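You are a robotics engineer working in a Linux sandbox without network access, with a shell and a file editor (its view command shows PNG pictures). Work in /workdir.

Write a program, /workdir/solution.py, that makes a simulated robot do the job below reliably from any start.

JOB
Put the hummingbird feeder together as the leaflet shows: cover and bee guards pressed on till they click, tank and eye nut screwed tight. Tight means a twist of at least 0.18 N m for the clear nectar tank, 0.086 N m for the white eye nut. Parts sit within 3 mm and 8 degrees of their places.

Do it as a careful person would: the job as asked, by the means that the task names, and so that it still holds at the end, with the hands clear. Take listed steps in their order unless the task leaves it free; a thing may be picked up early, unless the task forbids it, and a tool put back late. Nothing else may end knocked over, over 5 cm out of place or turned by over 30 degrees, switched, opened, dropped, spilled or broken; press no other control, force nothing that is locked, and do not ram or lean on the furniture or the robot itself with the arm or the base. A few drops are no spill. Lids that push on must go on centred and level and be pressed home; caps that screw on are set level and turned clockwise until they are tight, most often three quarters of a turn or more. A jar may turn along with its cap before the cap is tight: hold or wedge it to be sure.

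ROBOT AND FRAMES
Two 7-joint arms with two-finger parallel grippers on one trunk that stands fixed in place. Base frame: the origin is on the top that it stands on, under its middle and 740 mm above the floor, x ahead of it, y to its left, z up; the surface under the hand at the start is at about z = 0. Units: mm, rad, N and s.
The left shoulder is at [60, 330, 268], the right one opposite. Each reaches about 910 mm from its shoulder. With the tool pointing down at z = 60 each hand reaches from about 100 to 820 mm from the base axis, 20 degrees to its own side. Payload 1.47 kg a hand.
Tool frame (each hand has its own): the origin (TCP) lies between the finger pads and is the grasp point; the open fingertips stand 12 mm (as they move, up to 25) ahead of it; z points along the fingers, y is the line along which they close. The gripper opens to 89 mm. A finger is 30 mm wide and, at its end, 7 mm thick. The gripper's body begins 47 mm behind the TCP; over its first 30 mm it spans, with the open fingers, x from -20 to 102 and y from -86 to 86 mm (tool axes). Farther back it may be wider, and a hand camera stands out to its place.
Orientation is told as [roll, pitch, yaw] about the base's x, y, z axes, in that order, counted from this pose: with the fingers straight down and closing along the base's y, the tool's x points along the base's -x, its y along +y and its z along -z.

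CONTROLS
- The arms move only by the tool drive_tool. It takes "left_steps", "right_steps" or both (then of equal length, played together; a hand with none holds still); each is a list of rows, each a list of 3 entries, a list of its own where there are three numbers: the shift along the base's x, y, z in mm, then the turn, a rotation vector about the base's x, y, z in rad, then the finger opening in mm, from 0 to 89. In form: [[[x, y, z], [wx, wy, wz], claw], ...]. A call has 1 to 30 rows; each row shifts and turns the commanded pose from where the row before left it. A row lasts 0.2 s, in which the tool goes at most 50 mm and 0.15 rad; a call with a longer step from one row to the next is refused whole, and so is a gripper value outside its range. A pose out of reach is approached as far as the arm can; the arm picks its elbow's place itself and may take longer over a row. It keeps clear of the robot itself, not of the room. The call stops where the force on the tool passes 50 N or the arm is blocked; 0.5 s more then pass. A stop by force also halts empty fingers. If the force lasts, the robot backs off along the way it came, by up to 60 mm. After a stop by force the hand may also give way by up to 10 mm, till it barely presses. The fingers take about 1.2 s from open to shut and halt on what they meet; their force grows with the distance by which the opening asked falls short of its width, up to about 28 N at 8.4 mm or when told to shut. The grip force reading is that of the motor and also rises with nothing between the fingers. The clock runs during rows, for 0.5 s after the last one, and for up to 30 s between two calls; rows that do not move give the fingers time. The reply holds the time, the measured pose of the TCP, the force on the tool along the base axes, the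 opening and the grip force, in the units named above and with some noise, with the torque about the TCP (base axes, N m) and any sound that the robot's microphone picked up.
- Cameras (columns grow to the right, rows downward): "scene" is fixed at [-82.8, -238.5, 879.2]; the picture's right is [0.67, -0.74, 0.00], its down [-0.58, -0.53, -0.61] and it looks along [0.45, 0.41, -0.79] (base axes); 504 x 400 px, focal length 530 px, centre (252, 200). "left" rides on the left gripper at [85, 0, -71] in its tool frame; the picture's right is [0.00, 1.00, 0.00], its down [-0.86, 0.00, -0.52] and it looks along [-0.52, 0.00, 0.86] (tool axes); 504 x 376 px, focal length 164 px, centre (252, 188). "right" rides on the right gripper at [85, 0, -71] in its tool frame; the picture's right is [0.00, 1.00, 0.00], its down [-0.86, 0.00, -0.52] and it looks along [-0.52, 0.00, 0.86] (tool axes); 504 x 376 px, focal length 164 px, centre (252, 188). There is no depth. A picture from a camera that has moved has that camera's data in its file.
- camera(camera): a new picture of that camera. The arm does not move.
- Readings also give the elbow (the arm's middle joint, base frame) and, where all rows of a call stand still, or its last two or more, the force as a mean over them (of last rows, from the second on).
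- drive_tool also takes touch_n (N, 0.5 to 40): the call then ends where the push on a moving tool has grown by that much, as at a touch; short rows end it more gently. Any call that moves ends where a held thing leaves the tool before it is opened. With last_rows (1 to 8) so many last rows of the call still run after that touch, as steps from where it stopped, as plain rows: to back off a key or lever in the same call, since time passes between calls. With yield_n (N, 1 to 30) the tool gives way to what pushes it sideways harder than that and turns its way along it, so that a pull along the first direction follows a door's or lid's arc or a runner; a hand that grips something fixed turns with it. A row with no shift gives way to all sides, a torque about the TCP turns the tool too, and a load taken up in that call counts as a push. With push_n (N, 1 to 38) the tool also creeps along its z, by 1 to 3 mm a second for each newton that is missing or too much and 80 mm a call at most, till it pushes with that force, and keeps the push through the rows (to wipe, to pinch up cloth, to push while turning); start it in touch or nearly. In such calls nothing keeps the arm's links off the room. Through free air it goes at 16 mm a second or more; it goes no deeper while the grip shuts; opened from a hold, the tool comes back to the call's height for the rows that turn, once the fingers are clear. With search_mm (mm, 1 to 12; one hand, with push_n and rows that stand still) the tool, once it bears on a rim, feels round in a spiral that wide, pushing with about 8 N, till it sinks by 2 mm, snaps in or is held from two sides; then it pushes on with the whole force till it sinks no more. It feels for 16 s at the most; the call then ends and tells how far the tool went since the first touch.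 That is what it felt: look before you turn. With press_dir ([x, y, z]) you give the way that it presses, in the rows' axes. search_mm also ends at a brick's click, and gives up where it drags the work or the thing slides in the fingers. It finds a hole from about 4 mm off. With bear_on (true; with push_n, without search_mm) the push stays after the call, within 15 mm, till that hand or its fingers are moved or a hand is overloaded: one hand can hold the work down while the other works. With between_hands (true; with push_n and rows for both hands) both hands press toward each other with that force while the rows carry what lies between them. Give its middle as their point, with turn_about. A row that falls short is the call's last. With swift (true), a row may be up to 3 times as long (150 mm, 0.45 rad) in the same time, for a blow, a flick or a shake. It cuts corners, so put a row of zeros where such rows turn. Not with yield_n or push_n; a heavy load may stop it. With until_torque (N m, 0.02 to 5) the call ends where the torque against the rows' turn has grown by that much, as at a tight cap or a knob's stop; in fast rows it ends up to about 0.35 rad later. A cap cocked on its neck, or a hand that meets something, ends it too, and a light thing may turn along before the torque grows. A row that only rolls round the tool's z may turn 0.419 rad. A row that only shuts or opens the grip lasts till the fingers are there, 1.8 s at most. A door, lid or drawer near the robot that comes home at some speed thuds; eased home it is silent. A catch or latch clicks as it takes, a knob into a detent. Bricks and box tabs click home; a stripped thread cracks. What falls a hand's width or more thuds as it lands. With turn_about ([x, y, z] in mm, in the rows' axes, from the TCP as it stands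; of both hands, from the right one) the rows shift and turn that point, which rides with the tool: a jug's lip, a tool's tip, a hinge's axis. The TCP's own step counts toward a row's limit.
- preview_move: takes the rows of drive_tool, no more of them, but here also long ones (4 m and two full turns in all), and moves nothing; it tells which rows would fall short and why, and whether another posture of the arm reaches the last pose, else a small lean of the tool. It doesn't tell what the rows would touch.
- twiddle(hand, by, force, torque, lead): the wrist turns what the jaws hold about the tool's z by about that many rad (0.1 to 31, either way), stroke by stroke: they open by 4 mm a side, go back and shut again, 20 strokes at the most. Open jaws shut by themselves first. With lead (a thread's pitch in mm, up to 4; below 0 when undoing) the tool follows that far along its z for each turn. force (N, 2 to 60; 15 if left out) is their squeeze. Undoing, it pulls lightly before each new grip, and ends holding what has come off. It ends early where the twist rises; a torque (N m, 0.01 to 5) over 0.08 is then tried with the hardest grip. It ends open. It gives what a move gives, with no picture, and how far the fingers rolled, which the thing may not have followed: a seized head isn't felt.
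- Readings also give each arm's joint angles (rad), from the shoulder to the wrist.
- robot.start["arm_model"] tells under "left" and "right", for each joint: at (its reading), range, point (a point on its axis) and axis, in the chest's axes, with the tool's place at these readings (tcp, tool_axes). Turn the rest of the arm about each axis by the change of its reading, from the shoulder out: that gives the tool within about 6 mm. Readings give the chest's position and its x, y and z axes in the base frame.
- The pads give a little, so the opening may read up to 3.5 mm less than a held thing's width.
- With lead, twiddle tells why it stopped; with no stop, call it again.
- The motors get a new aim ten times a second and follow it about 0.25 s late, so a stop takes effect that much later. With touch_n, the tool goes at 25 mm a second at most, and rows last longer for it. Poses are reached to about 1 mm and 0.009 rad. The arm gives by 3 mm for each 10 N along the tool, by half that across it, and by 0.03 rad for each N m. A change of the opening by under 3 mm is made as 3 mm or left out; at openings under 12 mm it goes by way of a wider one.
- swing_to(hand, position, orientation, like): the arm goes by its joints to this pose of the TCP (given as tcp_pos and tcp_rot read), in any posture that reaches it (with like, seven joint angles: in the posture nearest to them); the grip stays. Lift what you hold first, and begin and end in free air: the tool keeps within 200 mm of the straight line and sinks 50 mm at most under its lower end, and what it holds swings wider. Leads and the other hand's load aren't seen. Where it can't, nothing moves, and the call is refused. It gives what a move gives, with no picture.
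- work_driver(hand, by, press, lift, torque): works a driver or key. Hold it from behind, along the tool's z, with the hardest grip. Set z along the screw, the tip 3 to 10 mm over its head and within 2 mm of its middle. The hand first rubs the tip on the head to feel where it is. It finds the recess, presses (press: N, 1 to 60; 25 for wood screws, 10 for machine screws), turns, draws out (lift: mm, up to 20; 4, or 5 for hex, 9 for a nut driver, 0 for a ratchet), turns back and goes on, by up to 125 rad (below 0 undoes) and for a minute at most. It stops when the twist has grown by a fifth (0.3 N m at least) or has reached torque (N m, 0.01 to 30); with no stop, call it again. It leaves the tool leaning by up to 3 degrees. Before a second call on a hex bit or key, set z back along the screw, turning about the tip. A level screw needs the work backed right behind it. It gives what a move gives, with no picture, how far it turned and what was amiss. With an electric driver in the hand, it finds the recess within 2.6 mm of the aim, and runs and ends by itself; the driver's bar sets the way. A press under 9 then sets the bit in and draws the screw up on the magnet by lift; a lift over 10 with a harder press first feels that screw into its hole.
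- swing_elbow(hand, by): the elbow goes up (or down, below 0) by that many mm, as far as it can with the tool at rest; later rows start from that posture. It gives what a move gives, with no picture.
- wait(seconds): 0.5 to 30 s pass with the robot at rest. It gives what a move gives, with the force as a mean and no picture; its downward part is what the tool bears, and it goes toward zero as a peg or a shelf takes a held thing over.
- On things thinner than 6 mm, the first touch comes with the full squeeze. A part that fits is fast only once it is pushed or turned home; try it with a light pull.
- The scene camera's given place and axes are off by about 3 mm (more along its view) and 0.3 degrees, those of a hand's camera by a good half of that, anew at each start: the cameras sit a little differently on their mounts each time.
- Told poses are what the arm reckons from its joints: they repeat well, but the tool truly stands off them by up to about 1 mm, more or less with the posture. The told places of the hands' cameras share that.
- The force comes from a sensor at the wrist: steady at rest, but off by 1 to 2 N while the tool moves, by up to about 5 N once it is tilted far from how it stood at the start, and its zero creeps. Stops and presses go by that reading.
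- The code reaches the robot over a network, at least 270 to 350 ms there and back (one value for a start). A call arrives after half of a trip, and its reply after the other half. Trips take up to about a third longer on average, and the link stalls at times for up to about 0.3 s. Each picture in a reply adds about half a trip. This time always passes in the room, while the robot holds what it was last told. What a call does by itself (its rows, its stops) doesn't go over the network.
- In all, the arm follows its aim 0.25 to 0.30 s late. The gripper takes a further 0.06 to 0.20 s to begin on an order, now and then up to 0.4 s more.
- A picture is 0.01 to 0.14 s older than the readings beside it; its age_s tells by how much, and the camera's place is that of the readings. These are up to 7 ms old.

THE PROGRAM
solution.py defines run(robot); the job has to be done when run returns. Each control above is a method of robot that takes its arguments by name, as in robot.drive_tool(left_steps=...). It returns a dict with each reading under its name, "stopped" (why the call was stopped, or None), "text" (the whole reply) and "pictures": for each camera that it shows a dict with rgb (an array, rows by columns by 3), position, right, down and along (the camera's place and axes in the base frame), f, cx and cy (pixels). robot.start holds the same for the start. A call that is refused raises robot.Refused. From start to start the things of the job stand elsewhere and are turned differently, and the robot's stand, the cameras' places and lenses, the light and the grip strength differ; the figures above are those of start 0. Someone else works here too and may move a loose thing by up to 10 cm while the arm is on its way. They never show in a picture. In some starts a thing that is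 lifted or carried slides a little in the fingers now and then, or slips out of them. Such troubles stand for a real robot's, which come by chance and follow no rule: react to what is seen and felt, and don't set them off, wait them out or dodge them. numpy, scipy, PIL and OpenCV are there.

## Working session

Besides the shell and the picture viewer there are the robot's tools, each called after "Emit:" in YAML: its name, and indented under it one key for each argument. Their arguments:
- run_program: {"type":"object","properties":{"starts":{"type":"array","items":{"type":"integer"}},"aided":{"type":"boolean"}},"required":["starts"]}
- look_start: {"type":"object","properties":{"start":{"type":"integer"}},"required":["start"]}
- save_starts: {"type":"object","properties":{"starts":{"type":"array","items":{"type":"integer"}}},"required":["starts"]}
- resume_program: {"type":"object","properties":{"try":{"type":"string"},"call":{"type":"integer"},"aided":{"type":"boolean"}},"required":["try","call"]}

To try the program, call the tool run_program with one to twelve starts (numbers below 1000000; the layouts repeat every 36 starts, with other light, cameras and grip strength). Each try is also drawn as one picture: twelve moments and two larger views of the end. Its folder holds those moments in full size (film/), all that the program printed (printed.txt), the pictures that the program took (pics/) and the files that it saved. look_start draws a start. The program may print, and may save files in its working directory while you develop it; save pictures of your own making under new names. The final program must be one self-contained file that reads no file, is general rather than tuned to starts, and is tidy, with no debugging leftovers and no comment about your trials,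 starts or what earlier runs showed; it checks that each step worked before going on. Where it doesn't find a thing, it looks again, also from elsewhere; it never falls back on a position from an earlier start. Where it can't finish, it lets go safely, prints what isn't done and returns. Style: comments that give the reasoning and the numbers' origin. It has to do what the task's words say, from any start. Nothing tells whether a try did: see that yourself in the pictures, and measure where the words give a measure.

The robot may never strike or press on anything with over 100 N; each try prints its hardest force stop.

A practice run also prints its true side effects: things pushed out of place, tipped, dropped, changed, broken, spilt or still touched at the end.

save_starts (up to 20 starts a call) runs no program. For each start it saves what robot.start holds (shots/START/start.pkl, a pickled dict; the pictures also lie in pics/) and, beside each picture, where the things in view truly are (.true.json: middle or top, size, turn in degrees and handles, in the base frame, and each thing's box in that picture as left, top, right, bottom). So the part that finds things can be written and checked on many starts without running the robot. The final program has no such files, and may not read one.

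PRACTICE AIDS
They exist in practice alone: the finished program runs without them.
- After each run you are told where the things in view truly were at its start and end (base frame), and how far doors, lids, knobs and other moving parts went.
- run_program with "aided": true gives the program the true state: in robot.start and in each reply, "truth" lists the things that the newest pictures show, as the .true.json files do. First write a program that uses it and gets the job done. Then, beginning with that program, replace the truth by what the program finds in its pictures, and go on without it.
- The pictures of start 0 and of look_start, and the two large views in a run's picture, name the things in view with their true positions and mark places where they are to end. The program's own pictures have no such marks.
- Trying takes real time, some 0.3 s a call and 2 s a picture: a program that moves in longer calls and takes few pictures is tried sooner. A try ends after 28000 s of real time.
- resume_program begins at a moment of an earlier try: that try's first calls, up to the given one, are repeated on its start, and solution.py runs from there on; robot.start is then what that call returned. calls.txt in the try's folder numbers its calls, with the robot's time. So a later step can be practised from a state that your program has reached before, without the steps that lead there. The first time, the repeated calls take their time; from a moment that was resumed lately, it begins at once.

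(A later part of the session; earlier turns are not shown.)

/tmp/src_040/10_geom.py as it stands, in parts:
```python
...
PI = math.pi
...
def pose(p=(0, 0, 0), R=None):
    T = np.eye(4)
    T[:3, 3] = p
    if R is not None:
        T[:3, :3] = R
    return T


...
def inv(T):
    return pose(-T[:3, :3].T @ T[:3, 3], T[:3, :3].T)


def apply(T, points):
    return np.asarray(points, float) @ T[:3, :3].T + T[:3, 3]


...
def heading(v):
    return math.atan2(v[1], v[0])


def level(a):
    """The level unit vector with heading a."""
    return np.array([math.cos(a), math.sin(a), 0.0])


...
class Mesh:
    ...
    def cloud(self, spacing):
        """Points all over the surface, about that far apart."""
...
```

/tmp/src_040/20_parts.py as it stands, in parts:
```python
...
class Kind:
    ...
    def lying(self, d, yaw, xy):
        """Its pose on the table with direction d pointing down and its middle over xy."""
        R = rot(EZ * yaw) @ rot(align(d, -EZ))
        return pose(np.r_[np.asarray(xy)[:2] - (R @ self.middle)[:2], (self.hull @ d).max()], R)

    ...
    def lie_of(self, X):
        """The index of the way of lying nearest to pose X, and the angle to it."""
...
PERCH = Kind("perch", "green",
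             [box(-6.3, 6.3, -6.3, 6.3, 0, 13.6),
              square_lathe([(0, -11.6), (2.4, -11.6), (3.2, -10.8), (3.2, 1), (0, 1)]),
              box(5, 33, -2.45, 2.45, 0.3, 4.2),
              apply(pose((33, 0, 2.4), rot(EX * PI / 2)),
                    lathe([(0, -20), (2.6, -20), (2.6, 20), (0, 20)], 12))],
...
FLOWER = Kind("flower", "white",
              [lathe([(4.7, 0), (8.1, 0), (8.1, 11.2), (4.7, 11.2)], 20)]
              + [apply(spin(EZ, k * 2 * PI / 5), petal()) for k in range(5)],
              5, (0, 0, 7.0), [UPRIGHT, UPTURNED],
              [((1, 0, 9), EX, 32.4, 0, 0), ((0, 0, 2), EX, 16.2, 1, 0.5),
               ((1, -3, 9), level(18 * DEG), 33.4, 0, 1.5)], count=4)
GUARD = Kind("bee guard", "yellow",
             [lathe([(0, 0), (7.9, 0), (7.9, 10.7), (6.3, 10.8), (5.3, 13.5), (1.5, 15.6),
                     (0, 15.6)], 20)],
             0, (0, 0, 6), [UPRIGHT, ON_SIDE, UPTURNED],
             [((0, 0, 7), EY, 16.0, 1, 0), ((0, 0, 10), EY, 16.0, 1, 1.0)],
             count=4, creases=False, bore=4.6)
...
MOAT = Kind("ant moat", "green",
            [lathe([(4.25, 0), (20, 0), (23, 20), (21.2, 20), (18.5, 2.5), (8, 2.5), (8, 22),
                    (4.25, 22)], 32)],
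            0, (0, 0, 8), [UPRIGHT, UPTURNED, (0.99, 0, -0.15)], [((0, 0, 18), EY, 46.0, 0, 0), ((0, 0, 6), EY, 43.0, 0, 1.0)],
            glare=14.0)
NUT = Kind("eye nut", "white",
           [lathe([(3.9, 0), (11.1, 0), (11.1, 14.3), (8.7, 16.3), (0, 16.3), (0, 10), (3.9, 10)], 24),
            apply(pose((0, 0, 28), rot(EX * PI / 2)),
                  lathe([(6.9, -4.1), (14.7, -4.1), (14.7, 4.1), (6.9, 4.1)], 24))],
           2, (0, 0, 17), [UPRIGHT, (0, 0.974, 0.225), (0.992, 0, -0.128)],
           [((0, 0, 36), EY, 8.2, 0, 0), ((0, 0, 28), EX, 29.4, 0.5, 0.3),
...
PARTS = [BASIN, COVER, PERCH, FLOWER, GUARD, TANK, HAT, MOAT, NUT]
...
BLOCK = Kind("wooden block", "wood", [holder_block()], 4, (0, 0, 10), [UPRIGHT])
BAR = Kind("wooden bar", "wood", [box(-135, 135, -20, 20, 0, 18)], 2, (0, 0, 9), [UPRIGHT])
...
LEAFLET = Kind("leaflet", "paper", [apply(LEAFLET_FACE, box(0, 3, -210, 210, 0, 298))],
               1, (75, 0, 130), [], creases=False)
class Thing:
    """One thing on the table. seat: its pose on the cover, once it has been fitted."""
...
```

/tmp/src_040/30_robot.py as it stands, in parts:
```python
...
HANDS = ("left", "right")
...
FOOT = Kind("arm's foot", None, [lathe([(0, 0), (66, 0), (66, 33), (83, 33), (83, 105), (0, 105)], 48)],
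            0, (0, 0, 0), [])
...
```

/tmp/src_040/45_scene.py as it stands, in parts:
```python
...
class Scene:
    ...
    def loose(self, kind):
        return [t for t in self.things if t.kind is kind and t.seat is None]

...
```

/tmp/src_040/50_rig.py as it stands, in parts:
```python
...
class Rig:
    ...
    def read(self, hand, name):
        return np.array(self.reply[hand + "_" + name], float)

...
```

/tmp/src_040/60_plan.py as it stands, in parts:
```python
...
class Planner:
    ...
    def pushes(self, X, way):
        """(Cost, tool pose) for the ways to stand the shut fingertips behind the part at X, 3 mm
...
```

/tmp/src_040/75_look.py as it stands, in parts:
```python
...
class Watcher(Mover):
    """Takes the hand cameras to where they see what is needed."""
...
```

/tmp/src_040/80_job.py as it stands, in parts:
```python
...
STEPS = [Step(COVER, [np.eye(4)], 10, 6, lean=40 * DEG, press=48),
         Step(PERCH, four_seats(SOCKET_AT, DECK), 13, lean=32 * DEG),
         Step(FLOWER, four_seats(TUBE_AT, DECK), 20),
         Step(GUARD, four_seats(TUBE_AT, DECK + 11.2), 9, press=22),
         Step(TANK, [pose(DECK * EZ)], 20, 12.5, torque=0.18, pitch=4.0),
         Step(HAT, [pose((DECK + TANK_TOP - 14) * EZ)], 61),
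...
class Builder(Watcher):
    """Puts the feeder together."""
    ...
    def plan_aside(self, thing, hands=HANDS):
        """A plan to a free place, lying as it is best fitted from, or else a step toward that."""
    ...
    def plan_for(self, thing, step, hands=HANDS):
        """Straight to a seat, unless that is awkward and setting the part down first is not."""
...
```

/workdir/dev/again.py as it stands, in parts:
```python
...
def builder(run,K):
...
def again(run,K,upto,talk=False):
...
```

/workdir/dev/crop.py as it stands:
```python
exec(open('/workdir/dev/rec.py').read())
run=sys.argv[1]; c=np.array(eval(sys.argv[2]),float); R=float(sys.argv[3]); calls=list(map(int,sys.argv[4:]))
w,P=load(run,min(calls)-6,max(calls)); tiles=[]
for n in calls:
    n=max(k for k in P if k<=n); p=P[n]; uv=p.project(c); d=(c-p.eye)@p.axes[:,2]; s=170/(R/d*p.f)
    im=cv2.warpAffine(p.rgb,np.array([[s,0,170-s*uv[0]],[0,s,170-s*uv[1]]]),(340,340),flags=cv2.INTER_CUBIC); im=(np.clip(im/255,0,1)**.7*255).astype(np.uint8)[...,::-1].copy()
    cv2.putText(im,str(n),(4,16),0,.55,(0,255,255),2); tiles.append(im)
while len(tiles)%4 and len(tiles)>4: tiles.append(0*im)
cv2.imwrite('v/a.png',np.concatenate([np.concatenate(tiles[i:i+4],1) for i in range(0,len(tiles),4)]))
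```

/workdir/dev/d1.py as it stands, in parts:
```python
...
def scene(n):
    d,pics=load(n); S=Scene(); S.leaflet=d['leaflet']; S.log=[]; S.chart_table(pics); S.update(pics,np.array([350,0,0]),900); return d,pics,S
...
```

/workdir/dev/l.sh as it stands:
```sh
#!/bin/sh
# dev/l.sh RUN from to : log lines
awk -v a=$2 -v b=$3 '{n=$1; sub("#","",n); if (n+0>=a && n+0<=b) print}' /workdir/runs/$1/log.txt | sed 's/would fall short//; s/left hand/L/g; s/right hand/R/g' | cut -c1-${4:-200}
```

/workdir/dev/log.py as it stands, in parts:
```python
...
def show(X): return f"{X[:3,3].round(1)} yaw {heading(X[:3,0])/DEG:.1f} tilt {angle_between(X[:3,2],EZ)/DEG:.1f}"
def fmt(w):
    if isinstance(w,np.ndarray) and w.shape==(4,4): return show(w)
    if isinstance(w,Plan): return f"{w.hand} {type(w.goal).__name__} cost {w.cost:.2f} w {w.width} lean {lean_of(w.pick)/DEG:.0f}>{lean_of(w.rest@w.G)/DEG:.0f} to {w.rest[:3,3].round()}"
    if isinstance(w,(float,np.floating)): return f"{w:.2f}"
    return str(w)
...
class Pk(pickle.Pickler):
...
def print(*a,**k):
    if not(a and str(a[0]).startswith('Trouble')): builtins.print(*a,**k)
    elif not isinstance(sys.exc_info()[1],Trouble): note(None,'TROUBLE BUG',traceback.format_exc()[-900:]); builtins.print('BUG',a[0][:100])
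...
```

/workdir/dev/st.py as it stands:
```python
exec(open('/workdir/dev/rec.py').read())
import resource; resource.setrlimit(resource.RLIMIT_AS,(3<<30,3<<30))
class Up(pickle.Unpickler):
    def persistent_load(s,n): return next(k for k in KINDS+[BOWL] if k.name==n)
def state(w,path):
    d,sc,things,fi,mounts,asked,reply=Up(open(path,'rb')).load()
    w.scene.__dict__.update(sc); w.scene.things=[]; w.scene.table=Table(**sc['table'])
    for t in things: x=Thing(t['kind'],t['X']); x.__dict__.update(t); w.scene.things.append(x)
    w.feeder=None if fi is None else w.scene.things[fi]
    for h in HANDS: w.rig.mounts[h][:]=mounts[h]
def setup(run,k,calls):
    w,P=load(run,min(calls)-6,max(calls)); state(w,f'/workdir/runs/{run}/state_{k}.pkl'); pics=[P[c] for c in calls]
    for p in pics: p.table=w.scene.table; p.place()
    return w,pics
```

View /workdir/runs/040_start53/film.png

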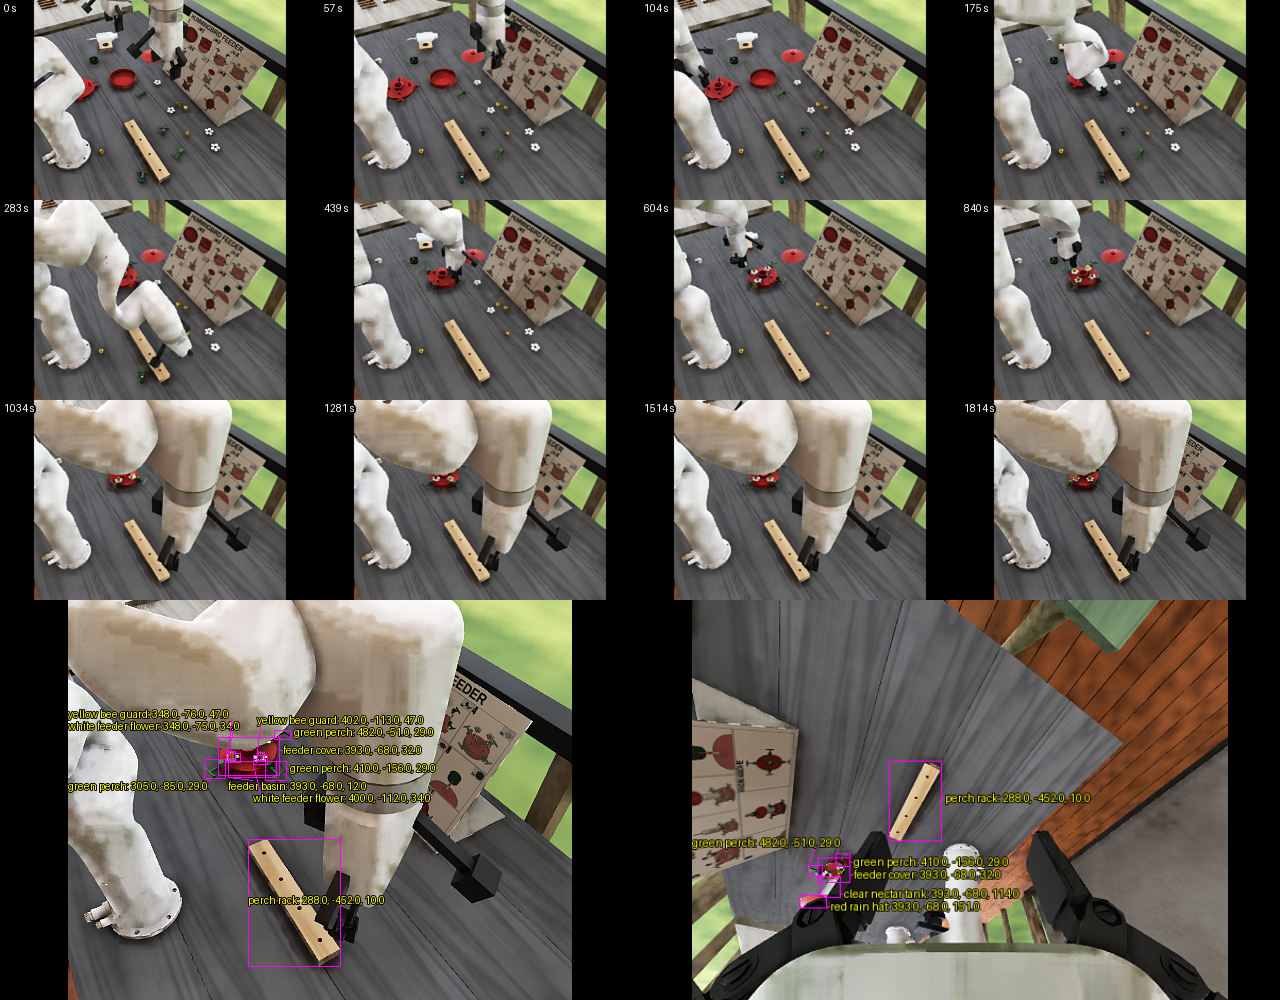

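```bash
cd /workdir; dev/l.sh 040_start53 842 872 170; ls runs/040_start53/state_8*; cat > /tmp/t53.py <<'E'
exec(open('/workdir/dev/again.py').read())
import time
b=builder('040_start53',877)
for t in b.scene.things: print(t.kind.name,show(t.X),t.seat is not None)
print('leaflet',show(b.scene.leaflet))
g=b.scene.loose(NUT)[0]
print((inv(b.scene.leaflet)@g.X)[:3,3])
E
python3 /tmp/t53.py
```

```text
842 dri l 1  p [539.1, 304.6, 62.2] r [-0.    0.75  2.62] F [0.4, -1.0, 0.2] Tz 0.03 op 41.2 sw -12 q7 -0.023 
843 swi l 0 {'by': 400} p [539.1, 304.6, 62.2] r [-0.    0.75  2.62] F [0.5, -1.1, 0.2] Tz 0.04 op 41.2 sw -12 q7 -0.023 ['L out of reach, approached as far as the arm ca
844 pre l 
845 dri l 18  p [538.3, 304.6, 440.7] r [-0.    0.    2.62] F [-0.1, -1.1, 0.5] Tz -0.04 op 41.2 sw 9 q7 -0.543 
846 swi l 0 {'position': [439.9, 330.1, 440.0], 'like': [4.440892098500626e-14, -0.26209150699724865, -3.5083047578154947e-14, 1.6999813894282574, -9.222092747166279e-15,
847 pre l 
848 dri l 14  p [555.6, 292.6, 46.0] r [-0.01  0.75  2.61] F [0.4, -1.4, 0.1] Tz 0.07 op 41.2 sw 6 q7 -2.426 
849 swi l 0 {'by': 400} p [555.3, 292.5, 46.2] r [-0.01  0.75  2.61] F [0.4, -1.1, 0.2] Tz 0.05 op 41.2 sw 6 q7 -2.424 ['L out of reach, approached as far as the arm can:
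850 pre l 
851 dri l 1  p [555.7, 293.3, 44.7] r [-0.01  0.75  2.61] F [0.2, -1.2, 0.2] Tz 0.07 op 41.2 sw 6 q7 -2.426 
852 dri l 6 {'touch_n': 5} p [567.3, 285.7, 30.7] r [-0.01  0.75  2.61] F [0.2, -1.1, -0.1] Tz 0.04 op 41.2 sw 7 q7 -2.445 
853 dri l 1  p [567.6, 286.6, 30.5] r [-0.01  0.75  2.61] F [0.6, -1.3, 0.4] Tz 0.05 op 41.2 sw 7 q7 -2.443 
854 dri l 1  p [568.8, 285.9, 30.5] r [-0.01  0.75  2.61] F [0.4, -1.4, 0.2] Tz 0.07 op 41.2 sw 7 q7 -2.442 
855 dri l 1  p [566.9, 285.8, 28.9] r [-0.01  0.75  2.61] F [0.4, -1.2, 0.2] Tz 0.06 op 41.2 sw 8 q7 -2.45 
856 dri l 1  p [568.4, 285.9, 30.2] r [-0.01  0.75  2.61] F [0.8, -0.9, 0.4] Tz 0.01 op 41.2 sw 7 q7 -2.442 
857 dri l 1  p [567.9, 286.1, 30.5] r [-0.01  0.75  2.61] F [0.6, -1.1, 0.3] Tz 0.04 op 29.5 sw 7 q7 -2.454 
858 dri l 2  p [567.9, 285.2, 51.0] r [-0.01  0.75  2.61] F [0.6, -1.1, 0.2] Tz 0.04 op 29.5 sw 6 q7 -2.391 
859 swi l 0 {'by': 400} p [567.9, 285.2, 51.0] r [-0.01  0.75  2.61] F [0.6, -1.3, 0.2] Tz 0.06 op 29.5 sw 6 q7 -2.391 ['L out of reach, approached as far as the arm can:
860 pre l 
861 dri l 18  p [567.8, 285.1, 255.4] r [-0.01  0.74  2.61] F [0.8, -1.2, 0.6] Tz 0.02 op 0.0 sw -4 q7 -1.204 ['heard: thud', 'stopped in row 5 (L): the held thing left t
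#861 1388s TROUBLE the eye nut has slipped out
862 pre l 
863 dri l 19  p [569.5, 369.9, 140.1] r [0.01 0.   1.55] F [0.6, -1.0, 0.5] Tz -0.03 op 88.7 sw 3 q7 -1.721 
864 cam l 
865 dri l 2  p [568.0, 285.6, 140.1] r [-0.01 -0.    1.56] F [0.7, -1.3, 0.4] Tz -0.04 op 88.7 sw 2 q7 -1.527 
866 cam l 
#866 1397s ===== eye nut try 3
#866 1398s plan eye nut [467.  206.4  16.8] yaw -16.9 tilt 105.5 None
867 pre l 
868 dri l 3  p [486.1, 309.8, 140.1] r [0.   0.   1.39] F [0.6, -1.1, 0.1] Tz -0.04 op 88.7 sw 0 q7 -1.705 
869 cam l 
870 dri l 2  p [471.8, 226.6, 139.8] r [0.  0.  1.4] F [0.5, -1.0, 0.4] Tz -0.03 op 88.7 sw 0 q7 -1.497 
871 cam l 
#871 1407s plan eye nut [464.8 206.7  14.1] yaw -19.2 tilt 103.1 None
#871 1417s TROUBLE there is no way to take the eye nut
#871 1417s ===== eye nut try 4
#871 1420s plan eye nut [464.8 206.7  14.1] yaw -19.2 tilt 103.1 None
872 pre l 
runs/040_start53/state_802.pkl
runs/040_start53/state_829.pkl
runs/040_start53/state_866.pkl
runs/040_start53/state_871.pkl
runs/040_start53/state_877.pkl
runs/040_start53/state_883.pkl
runs/040_start53/state_888.pkl
runs/040_start53/state_893.pkl
runs/040_start53/state_898.pkl
wooden bar [ 289.5 -451.7    0.7] yaw 89 tilt 1 False
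wooden block [424.6 235.7   1.2] yaw 72 tilt 1 False
covered basin [393.  -67.7  16. ] yaw -79 tilt 0 False
perch [319.4 -82.1  28. ] yaw -169 tilt 0 True
perch [466.6 -53.3  28. ] yaw 11 tilt 0 True
perch [378.6   5.9  28. ] yaw 101 tilt 0 True
perch [ 407.4 -141.3   28. ] yaw -79 tilt 0 True
flower [438.1 -58.9  28. ] yaw -61 tilt 0 True
flower [347.8 -76.5  28. ] yaw -97 tilt 0 True
flower [384.2 -22.6  28. ] yaw 173 tilt 0 True
flower [ 401.8 -112.8   28. ] yaw -151 tilt 0 True
bee guard [438.1 -58.9  39.2] yaw -169 tilt 0 True
bee guard [347.8 -76.5  39.2] yaw -169 tilt 0 True
bee guard [384.2 -22.6  39.2] yaw -94 tilt 0 True
bee guard [ 401.8 -112.8   39.2] yaw 116 tilt 0 True
tank [393.  -67.7  28. ] yaw -139 tilt 0 True
rain hat [393.  -67.7 136. ] yaw -49 tilt 0 True
ant moat [393.  -67.7 166. ] yaw -49 tilt 0 True
eye nut [465.3 206.6  14.1] yaw -19 tilt 103 False
leaflet [ 581.2 -301.6   -0.2] yaw -1 tilt 0
[-121.3   506.98   14.41]
```

```bash
cd /workdir; python3 dev/crop.py 040_start53 "(455,215,10)" 70 869 871 877 883; sed -n 1,135p src/20_parts.py | sed -n 30,135p; sed -n 160,196p src/20_parts.py
```

```text
        self.cell = self.radius / (12 if self.radius < 40 else 22)      # of its outline templates
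        self.fine = self.mesh.cloud(0.7 * self.cell)
        self.cloud = self.mesh.cloud(max(2.0, self.radius / 22))        # for collision checks
        self.lies = [unit(d) for d in lies]
        self.grips, self.falls = grips, {}
        self.box = np.c_[corners.min(0), corners.max(0)].reshape(1, 6)

    def settle(self, d):
        """Set down with direction d lowest, it topples till its weight can sink no further."""
        d, step = unit(d), 0.04
        arms = self.hull - self.weight_at
        ring = np.arange(36) * PI / 18
        while step > 1e-3:
            u = unit(np.cross(d, EY if abs(d[1]) < 0.9 else EX))
            near = d * math.cos(step) + math.sin(step) * (np.outer(np.cos(ring), u)
                                                          + np.outer(np.sin(ring), np.cross(d, u)))
            heights = (arms @ near.T).max(0)
            if heights.min() < (arms @ d).max() - 1e-3:
                d = near[heights.argmin()]
            else:
                step /= 2
        return d

    def falls_to(self, d):
        """The index of the way of lying that it topples into from there (None: another)."""
        key = tuple(np.round(d, 2))
        if key not in self.falls:
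            lie, off = self.lie_of(self.lying(self.settle(d), 0, (0, 0)))
            self.falls[key] = lie if off < 10 * DEG else None
        return self.falls[key]

    def lying(self, d, yaw, xy):
        """Its pose on the table with direction d pointing down and its middle over xy."""
        R = rot(EZ * yaw) @ rot(align(d, -EZ))
        return pose(np.r_[np.asarray(xy)[:2] - (R @ self.middle)[:2], (self.hull @ d).max()], R)

    def spins(self, steps):
        """The turns about its own z that leave it looking the same."""
        n = self.fold or steps
        return [spin(EZ, 2 * PI * k / n) for k in range(n)]

    def turn_between(self, X, Y):
        """The angle by which two of its poses differ to the eye."""
        if self.fold == 0:
            return angle_between(X[:3, 2], Y[:3, 2])
        return min(norm(rotvec(inv(X) @ Y @ S)) for S in self.spins(1))

    def lie_of(self, X):
        """The index of the way of lying nearest to pose X, and the angle to it."""
        d = -X[2, :3]
        if self.fold == 0:
            errors = [abs(angle_between(d, EZ) - angle_between(e, EZ)) for e in self.lies]
        else:
            errors = [min(angle_between(d, S[:3, :3] @ e) for S in self.spins(1))
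                      for e in self.lies]
        return int(np.argmin(errors)), min(errors)


def fourfold(*solids):
    return [apply(spin(EZ, k * PI / 2), s) for k in range(4) for s in solids]


def holed(outer, inner, z0, z1):
    return np.array([np.c_[ring, np.full(len(ring), z)]
                     for ring, z in ((inner, z0), (outer, z0), (outer, z1), (inner, z1))])


def petal():
    a = np.arange(12) * PI / 6
    return prism(np.c_[11.8 + 5.4 * np.cos(a), 6.1 * np.sin(a)], 7.8, 10.4)


def holder_block():
    ring = np.array([level(PI / 4 + k * PI / 8)[:2] for k in range(16)])
    return holed(34 * ring / np.abs(ring).max(1)[:, None], 17 * ring, 0, 22)


DECK, COLLAR_TOP, TUBE_TOP = 12.0, 30.0, 31.0       # heights on the cover
TUBE_AT, SOCKET_AT = 46.0, 75.0                     # radii on the cover
COVER_SEAT = 16.0                                   # the cover's height once it has clicked
TANK_TOP, STEM_TOP = 122.0, 170.0                   # heights on the tank, from its mouth
UPRIGHT, UPTURNED, ON_SIDE = (0, 0, -1), (0, 0, 1), (1, 0, 0)

BASIN = Kind("basin", "red",
             [lathe([(0, 0), (59, 0), (61.4, 24), (59.2, 24), (56.8, 2.5), (0, 2.5)], 48)],
             0, (0, 0, 7), [UPRIGHT], [((0, 60, 20), EY, 4.0, 0, 0)])
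COVER = Kind("cover", "red",
             [lathe([(0, 0), (65.6, 0), (65.6, DECK), (21, DECK), (21, COLLAR_TOP),
                     (17.1, COLLAR_TOP), (17.1, DECK), (0, DECK)], 48)]
             + fourfold(holed(rectangle(62, 83, -8, 8),
                              rectangle(SOCKET_AT - 3.6, SOCKET_AT + 3.6, -3.6, 3.6), 0, DECK + 0.1),
                        lathe([(0, 9), (4.2, 9), (4.2, 28.5), (1.7, TUBE_TOP), (0, TUBE_TOP)], 12)
                        + TUBE_AT * EX),
             4, (0, 0, 11), [UPRIGHT], [((0, 0, 24), level(k * PI / 8), 42.0, 0, 0) for k in range(4)])
# The cover clicked onto the basin, in the cover's frame.
BOWL = Kind("covered basin", "red", COVER.solids + [BASIN.solids[0] - COVER_SEAT * EZ],
            4, (0, 0, 0), [UPRIGHT], COVER.grips)
PERCH = Kind("perch", "green",
             [box(-6.3, 6.3, -6.3, 6.3, 0, 13.6),
              square_lathe([(0, -11.6), (2.4, -11.6), (3.2, -10.8), (3.2, 1), (0, 1)]),
              box(5, 33, -2.45, 2.45, 0.3, 4.2),
              apply(pose((33, 0, 2.4), rot(EX * PI / 2)),
                    lathe([(0, -20), (2.6, -20), (2.6, 20), (0, 20)], 12))],
             1, (8.4, 0, 4),
             [(0.355, 0, -0.935), (0.3, 0, 0.954), (-0.35, 0.937, 0), (-0.35, -0.937, 0),
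              (-0.32, 0.885, -0.34), (-0.32, -0.885, -0.34)],
                   (4.1, 30)], 48)],
           0, (0, 0, 10), [UPRIGHT], [((0, 0, 27), EY, 24.0, 0, 0)])
MOAT = Kind("ant moat", "green",
            [lathe([(4.25, 0), (20, 0), (23, 20), (21.2, 20), (18.5, 2.5), (8, 2.5), (8, 22),
                    (4.25, 22)], 32)],
            0, (0, 0, 8), [UPRIGHT, UPTURNED, (0.99, 0, -0.15)], [((0, 0, 18), EY, 46.0, 0, 0), ((0, 0, 6), EY, 43.0, 0, 1.0)],
            glare=14.0)
NUT = Kind("eye nut", "white",
           [lathe([(3.9, 0), (11.1, 0), (11.1, 14.3), (8.7, 16.3), (0, 16.3), (0, 10), (3.9, 10)], 24),
            apply(pose((0, 0, 28), rot(EX * PI / 2)),
                  lathe([(6.9, -4.1), (14.7, -4.1), (14.7, 4.1), (6.9, 4.1)], 24))],
           2, (0, 0, 17), [UPRIGHT, (0, 0.974, 0.225), (0.992, 0, -0.128)],
           [((0, 0, 36), EY, 8.2, 0, 0), ((0, 0, 28), EX, 29.4, 0.5, 0.3),
            ((0, 0, 7), EX, 22.2, 2, 0)])
PARTS = [BASIN, COVER, PERCH, FLOWER, GUARD, TANK, HAT, MOAT, NUT]

# The wooden holders and the leaflet are only in the way.
BLOCK = Kind("wooden block", "wood", [holder_block()], 4, (0, 0, 10), [UPRIGHT])
BAR = Kind("wooden bar", "wood", [box(-135, 135, -20, 20, 0, 18)], 2, (0, 0, 9), [UPRIGHT])
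KINDS = PARTS + [BLOCK, BAR]
# An A3 sheet leaning back by 30 degrees; x points from its foot to its back.
LEAFLET_FACE = pose((0, 0, 4), rot(EY * 30 * DEG))
LEAFLET = Kind("leaflet", "paper", [apply(LEAFLET_FACE, box(0, 3, -210, 210, 0, 298))],
               1, (75, 0, 130), [], creases=False)


class Thing:
    """One thing on the table. seat: its pose on the cover, once it has been fitted."""

    def __init__(self, kind, X):
        self.kind, self.X, self.seat = kind, X, None
        self.rating, self.range = 0.0, np.inf
        self.moved = False      # whether the robot has put it where it lies

    @property
    def middle(self):
        return apply(self.X, self.kind.middle)
```

View /workdir/v/a.png

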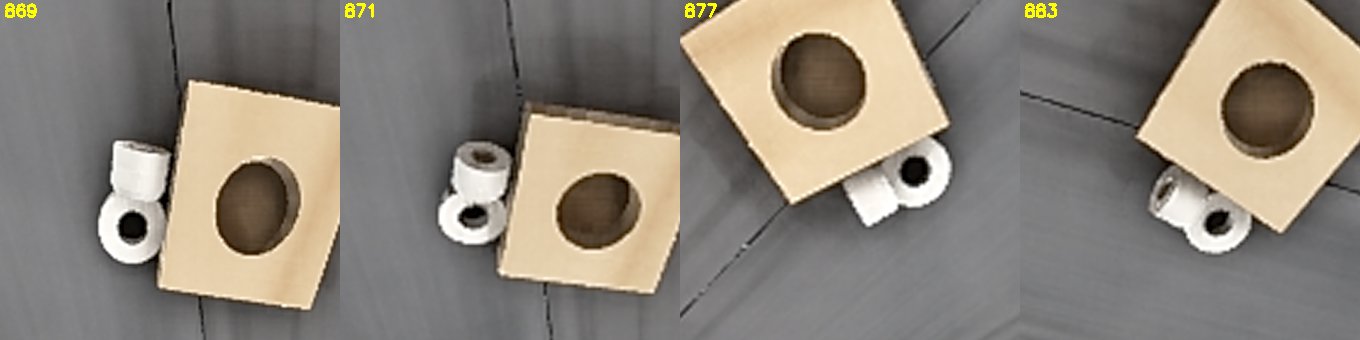

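```bash
cd /workdir; cat > dev/against.py <<'E'
# python3 dev/against.py SEED N [kinds]: parts dropped against obstacles; is there a grip or a push?
exec(open('/workdir/dev/again.py').read())
import sys,time
b=builder('040_start53',877); Watcher.note=lambda *a:None
all_=[t for t in b.scene.things if t.kind is not NUT]
rng=np.random.default_rng(int(sys.argv[1])); N=int(sys.argv[2])
names=sys.argv[3].split(',') if len(sys.argv)>3 else ['perch','flower','bee guard','eye nut','ant moat']
order=[s.kind for s in STEPS]
def case(kind,where):
    k=order.index(kind)
    things=[t for t in all_ if t.seat is None or order.index(t.kind)<k]+[t for t in all_ if t.seat is not None and t.kind is kind][:min(2,kind.count-1)]
    b.scene.things=things; b.barred=[]; b.detours=0; b.tries=1
    ob={'block':[t for t in things if t.kind is BLOCK],'bar':[t for t in things if t.kind is BAR],'feeder':[t for t in things if t is b.feeder or t.seat is not None],
        'foot':[Thing(FOOT,pose((60,330,0)))],'leaflet':[Thing(LEAFLET,b.scene.leaflet)]}[where]
    tree=cKDTree(np.concatenate([apply(t.X,t.kind.mesh.cloud(2.0) if t.kind is not FOOT else t.kind.cloud) for t in ob]))
    c=ob[0].middle*(1,1,0)
    a=rng.uniform(-PI,PI) if where not in('foot','leaflet') else rng.uniform(-1.7,1.7) if where=='foot' else PI+heading(b.scene.leaflet[:3,0])
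    if where=='leaflet': c=apply(b.scene.leaflet,(0,rng.uniform(-200,200),0))
    if where=='bar': c=apply(ob[0].X,(rng.uniform(-120,120),0,0))
    d=kind.lies[rng.integers(len(kind.lies)) if kind is not NUT else 1+int(rng.random()<.2)]; yaw=rng.uniform(-PI,PI); want=rng.uniform(0.8,3)
    r=260
    while True:
        X=kind.lying(d,yaw,c+r*level(a)); g=tree.query(apply(X,kind.cloud))[0].min()
        if g<want+.1: break
        r-=max(g-want,0.3)*0.8
    t=Thing(kind,X); b.scene.things.append(t); return t
for name in names:
    kind=next(k for k in PARTS if k.name==name); step=STEPS[order.index(kind)]
    for where in (sys.argv[4].split(',') if len(sys.argv)>4 else ('block','bar','feeder','foot','leaflet')):
        out=''; t0=time.time(); bad=[]
        for i in range(N):
            t=case(kind,where)
            if b.plan_for(t,step): out+='g'
            elif next(b.pushes(t),None): out+='p'
            else: out+='X'; bad.append((t.X,))
        print(f'{name:10}{where:8}{out} {time.time()-t0:.0f}s',[f'{x[0][:2,3].round()} lie{kind.lie_of(x[0])[0]}' for x in bad],flush=True)
E
(timeout 560 python3 dev/against.py 1 6 'eye nut,ant moat,flower' > /tmp/ag1.txt 2>&1 &  timeout 560 python3 dev/against.py 1 6 'perch,bee guard' > /tmp/ag2.txt 2>&1; wait); cat /tmp/ag1.txt /tmp/ag2.txt
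```

```text
eye nut   block   gpgXXg 39s ['[434. 175.] lie1', '[368. 201.] lie1']
eye nut   bar     gpgpgg 14s []
eye nut   feeder  XXgXgg 68s ['[ 377. -160.] lie2', '[316. -16.] lie1', '[ 394. -146.] lie1']
eye nut   foot    XgXXgg 32s ['[114. 392.] lie1', '[ 79. 412.] lie2', '[106. 391.] lie2']
eye nut   leaflet ggXXXX 46s ['[ 569. -378.] lie2', '[ 551. -207.] lie2', '[ 573. -253.] lie1', '[ 559. -231.] lie1']
ant moat  block   gggggg 22s []
ant moat  bar     gggggg 10s []
perch     block   gggggg 13s []
perch     bar     gggggg 10s []
perch     feeder  ggXggg 26s ['[ 287. -112.] lie1']
perch     foot    XXXpXg 59s ['[ 47. 423.] lie5', '[128. 301.] lie0', '[147. 373.] lie2', '[123. 258.] lie5']
perch     leaflet gXgXXg 40s ['[ 568. -403.] lie1', '[ 572. -334.] lie2', '[ 571. -174.] lie1']
bee guard block   ggXXgg 31s ['[443. 273.] lie1', '[426. 285.] lie1']
bee guard bar     gggggg 13s []
bee guard feeder  XXgXXX 174s ['[360.  -5.] lie1', '[411.  -0.] lie1', '[388.  25.] lie2', '[ 439. -118.] lie1', '[471. -72.] lie1']
bee guard foot    XXXXXX 153s ['[111. 387.] lie2', '[ 52. 258.] lie1', '[113. 275.] lie0', '[129. 363.] lie2', '[ 57. 255.] lie0', '[ 85. 263.] lie1']
```

```bash
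cd /workdir; for d in runs/0[2-4]*_start*; do [ -f $d/notes.txt ] && awk -v d=${d#runs/} '/TROUBLE.*(slipped out|not in its seat)/{w=$0; f=1; next} f&&/ plan /{sub(/^#[0-9]+ [0-9]+s TROUBLE the /,"",w); s=$0; sub(/^#[0-9]+ [0-9]+s plan /,"",s); print d, w, "|", substr(s,1,100); f=0}' $d/notes.txt; done; ls -d runs/0[2-4]*_start* | wc -l
```

```text
028_start1 bee guard has slipped out | bee guard [ 439.5 -300.3    8.5] yaw -104.6 tilt 90.0 right Spot cost 3.66 w 16.0 lean 0>58 to [338.
031_start1 eye nut has slipped out | eye nut [263.3 193.   13.7] yaw -111.2 tilt 102.6 right Spot cost 4.19 w 29.0 lean 28>58 to [435. 18
033_start17 perch has slipped out | perch [ 427.6 -446.8   14.9] yaw -144.0 tilt 163.3 right Spot cost 4.24 w 13.0 lean 2>2 to [490. 110
033_start33 perch has slipped out | perch [ 448.7 -198.2    8.7] yaw -174.4 tilt 90.5 right Spot cost 4.98 w 5.2 lean 25>58 to [580. 186
033_start33 bee guard has slipped out | bee guard [ 420.1 -330.3    8. ] yaw -165.8 tilt 89.5 right Spot cost 4.68 w 16.0 lean 7>58 to [501.
033_start33 tank has slipped out | tank [275.5 625.    0. ] yaw 3.5 tilt 0.4 left Seat cost 1.31 w 54.0 lean 0>0 to [349. -71.  28.]
033_start33 tank has slipped out | tank [ 357.1 -177.     0. ] yaw -0.0 tilt 0.2 right Seat cost 1.11 w 54.0 lean 0>0 to [349. -71.  28
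033_start6 tank has slipped out | tank [ 441.9 -166.9   22.4] yaw 85.1 tilt 89.8 left Spot cost 2.42 w 54.0 lean 37>53 to [420. 380.  
033_start6 ant moat has slipped out | ant moat [172.3  61.3   0.3] yaw 3.2 tilt 0.9 right Seat cost 0.04 w 46.0 lean 1>0 to [ 346. -153.  
034_start13 eye nut has slipped out | eye nut [487.8 235.   14.1] yaw -74.5 tilt 103.3 left Spot cost 4.30 w 29.4 lean 28>58 to [583. 185.
034_start19 perch is not in its seat | perch [314.8 197.2  28. ] yaw 54.5 tilt 0.9 right Spot cost 2.39 w 5.2 lean 1>1 to [ 565. -360.   12
034_start4 perch has slipped out | perch [426.3  69.3  12. ] yaw 93.3 tilt 20.5 right Seat cost 1.21 w 13.0 lean 21>0 to [338. 162.  28
034_start4 bee guard has slipped out | bee guard [353.7  67.9   8. ] yaw -158.4 tilt 89.5 right Spot cost 4.13 w 16.0 lean 7>58 to [478.  2
035_start25 bee guard has slipped out | bee guard [186.6 -92.8   8. ] yaw 173.2 tilt 90.4 left Spot cost 3.93 w 16.0 lean 0>58 to [560. 484.
035_start25 bee guard has slipped out | bee guard [ 504.7 -329.6    8. ] yaw 123.5 tilt 89.7 right Spot cost 3.98 w 16.0 lean 0>58 to [356. 
036_start24 tank has slipped out | tank [449.4  30.7   0. ] yaw 0.0 tilt 0.2 right Seat cost 1.12 w 54.0 lean 0>0 to [340.  83.  28.]
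036_start31 perch has slipped out | perch [ 590.7 -533.7   11.9] yaw 106.6 tilt 20.4 right Seat cost 2.15 w 13.0 lean 5>15 to [ 307. -20
036_start34 eye nut has slipped out | eye nut [156.4 308.3  14.2] yaw 162.4 tilt 103.5 None
037_start34 perch is not in its seat | perch [428.8 -88.9   8.1] yaw 98.8 tilt 69.5 left Seat cost 5.36 w 5.2 lean 42>30 to [272. -22.  28.
037_start4 eye nut has slipped out | eye nut [447.4 331.6  14.2] yaw -161.7 tilt 103.4 left Spot cost 4.30 w 29.4 lean 28>58 to [ 395. -1
038_start34 eye nut has slipped out | eye nut [695.2 344.4  11.1] yaw 90.4 tilt 82.4 left Spot cost 1.86 w 8.2 lean 15>58 to [596. 260.   
040_start53 bee guard has slipped out | bee guard [ 383.1 -227.     8. ] yaw -174.0 tilt 89.7 right Spot cost 4.30 w 16.0 lean 7>42 to [260.
040_start53 eye nut has slipped out | eye nut [467.  206.4  16.8] yaw -16.9 tilt 105.5 None
040_start70 flower has slipped out | flower [ 426.4 -281.2   11.3] yaw 68.4 tilt 179.3 right Spot cost 10.09 w 16.2 lean 37>58 to [455.  
76
```

```bash
cd /workdir; cat > /tmp/prof.py <<'E'
import sys; sys.argv=['x','1','0']
exec(open('/workdir/dev/against.py').read())
import cProfile,pstats
for i in range(2):
    t=case(MOAT,'feeder'); print(show(t.X),MOAT.lie_of(t.X),flush=True); t0=time.time()
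    pr=cProfile.Profile(); pr.enable(); p=b.plan_for(t,STEPS[6]); pr.disable(); print(p and fmt(p),time.time()-t0,flush=True)
    pstats.Stats(pr).sort_stats('cumtime').print_stats(12)
E
timeout 500 python3 /tmp/prof.py 2>&1 | grep -v "^$" | grep -v "0s \[\]" | cut -c1-150
```

```text
[533.7 -49.2  19.8] yaw -128 tilt 81 (2, 2.220446049250313e-16)
left Spot cost 6.01 w 43.0 lean 32>21 to [574.4 201.5  10.6] yaw 165 tilt 32 26.03485894203186
         9711161 function calls (9635606 primitive calls) in 26.034 seconds
   Ordered by: cumulative time
   List reduced from 225 to 12 due to restriction <12>
   ncalls  tottime  percall  cumtime  percall filename:lineno(function)
        1    0.001    0.001   26.034   26.034 /workdir/src/80_job.py:168(plan_for)
        4    0.000    0.000   26.033    6.508 /workdir/src/80_job.py:134(plan)
        8    0.191    0.024   25.991    3.249 /workdir/src/60_plan.py:408(plan)
        1    0.000    0.000   25.934   25.934 /workdir/src/80_job.py:146(plan_aside)
    18773    0.077    0.000   20.299    0.001 /workdir/src/60_plan.py:354(pick_cost)
    18802    0.027    0.000   19.870    0.001 /workdir/src/60_plan.py:342(hand_cost)
    18817    0.080    0.000   19.597    0.001 /workdir/src/60_plan.py:41(hand_gap)
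    18267    0.905    0.000   18.112    0.001 /workdir/src/60_plan.py:29(gap)
   162041    6.966    0.000   14.228    0.000 /workdir/src/30_robot.py:45(box_distances)
   648164    6.971    0.000    6.971    0.000 /workdir/src/30_robot.py:48(<genexpr>)
    22273    0.130    0.000    3.857    0.000 /workdir/src/60_plan.py:325(arm_cost)
103873/28318    0.050    0.000    3.759    0.000 {built-in method builtins.sorted}
[ 432.8 -183.5   19.8] yaw -28 tilt 81 (2, 2.220446049250313e-16)
right Spot cost 1.85 w 46.0 lean 29>52 to [280. 100.   0.] yaw 60 tilt 0 3.2845635414123535
         3155937 function calls (3153507 primitive calls) in 3.284 seconds
   Ordered by: cumulative time
   List reduced from 222 to 12 due to restriction <12>
   ncalls  tottime  percall  cumtime  percall filename:lineno(function)
        1    0.000    0.000    3.284    3.284 /workdir/src/80_job.py:168(plan_for)
        2    0.000    0.000    3.284    1.642 /workdir/src/80_job.py:134(plan)
        4    0.045    0.011    3.267    0.817 /workdir/src/60_plan.py:408(plan)
        1    0.000    0.000    3.259    3.259 /workdir/src/80_job.py:146(plan_aside)
       87    0.011    0.000    2.765    0.032 /workdir/src/60_plan.py:382(best_rest)
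     2415    0.045    0.000    1.454    0.001 /workdir/src/30_robot.py:196(posture)
      318    0.002    0.000    1.267    0.004 /workdir/src/60_plan.py:342(hand_cost)
     2769    0.019    0.000    1.238    0.000 /workdir/src/60_plan.py:325(arm_cost)
     2415    0.395    0.000    1.153    0.000 /workdir/src/30_robot.py:142(postures)
      350    0.020    0.000    1.096    0.003 /workdir/src/60_plan.py:47(arm_gap)
       87    0.010    0.000    0.675    0.008 /workdir/src/60_plan.py:288(options)
```

```bash
cd /workdir; cat > /tmp/mkcases.py <<'E'
import sys; seed=sys.argv[1]; sys.argv=['x',seed,'0','perch','block']
exec(open('/workdir/dev/against.py').read())
import copy
out=[]
plan0=Builder.plan
def quick(self,thing,goals_for,hands=HANDS,sides=24): return None if sides>24 else plan0(self,thing,goals_for,hands,sides)
Builder.plan=quick
t0=time.time()
for rep in range(6):
  for kind in (NUT,GUARD,PERCH,FLOWER):
    for where in ('block','bar','feeder','foot','leaflet'):
        if time.time()-t0>520: break
        t=case(kind,where); ok=bool(b.plan_aside(t))
        out.append((kind.name,where,ok,[(x.kind,x.X,x.seat) for x in b.scene.things],b.scene.things.index(b.feeder)))
Pk(open(f'/tmp/cases_{seed}.pkl','wb')).dump(out); print(len(out),sum(not o[2] for o in out))
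E
grep -n "class Pk" dev/*.py; sed -i 's/^out=\[\]/class Pk(pickle.Pickler):\n    def persistent_id(s,o): return o.name if isinstance(o,Kind) else None\nout=[]/' /tmp/mkcases.py; (timeout 575 python3 /tmp/mkcases.py 1 & timeout 575 python3 /tmp/mkcases.py 2; wait) 2>&1 | tail
```

```text
dev/log.py:55:class Pk(pickle.Pickler):
perch     block    0s []
perch     block    0s []
120 53
120 54
```

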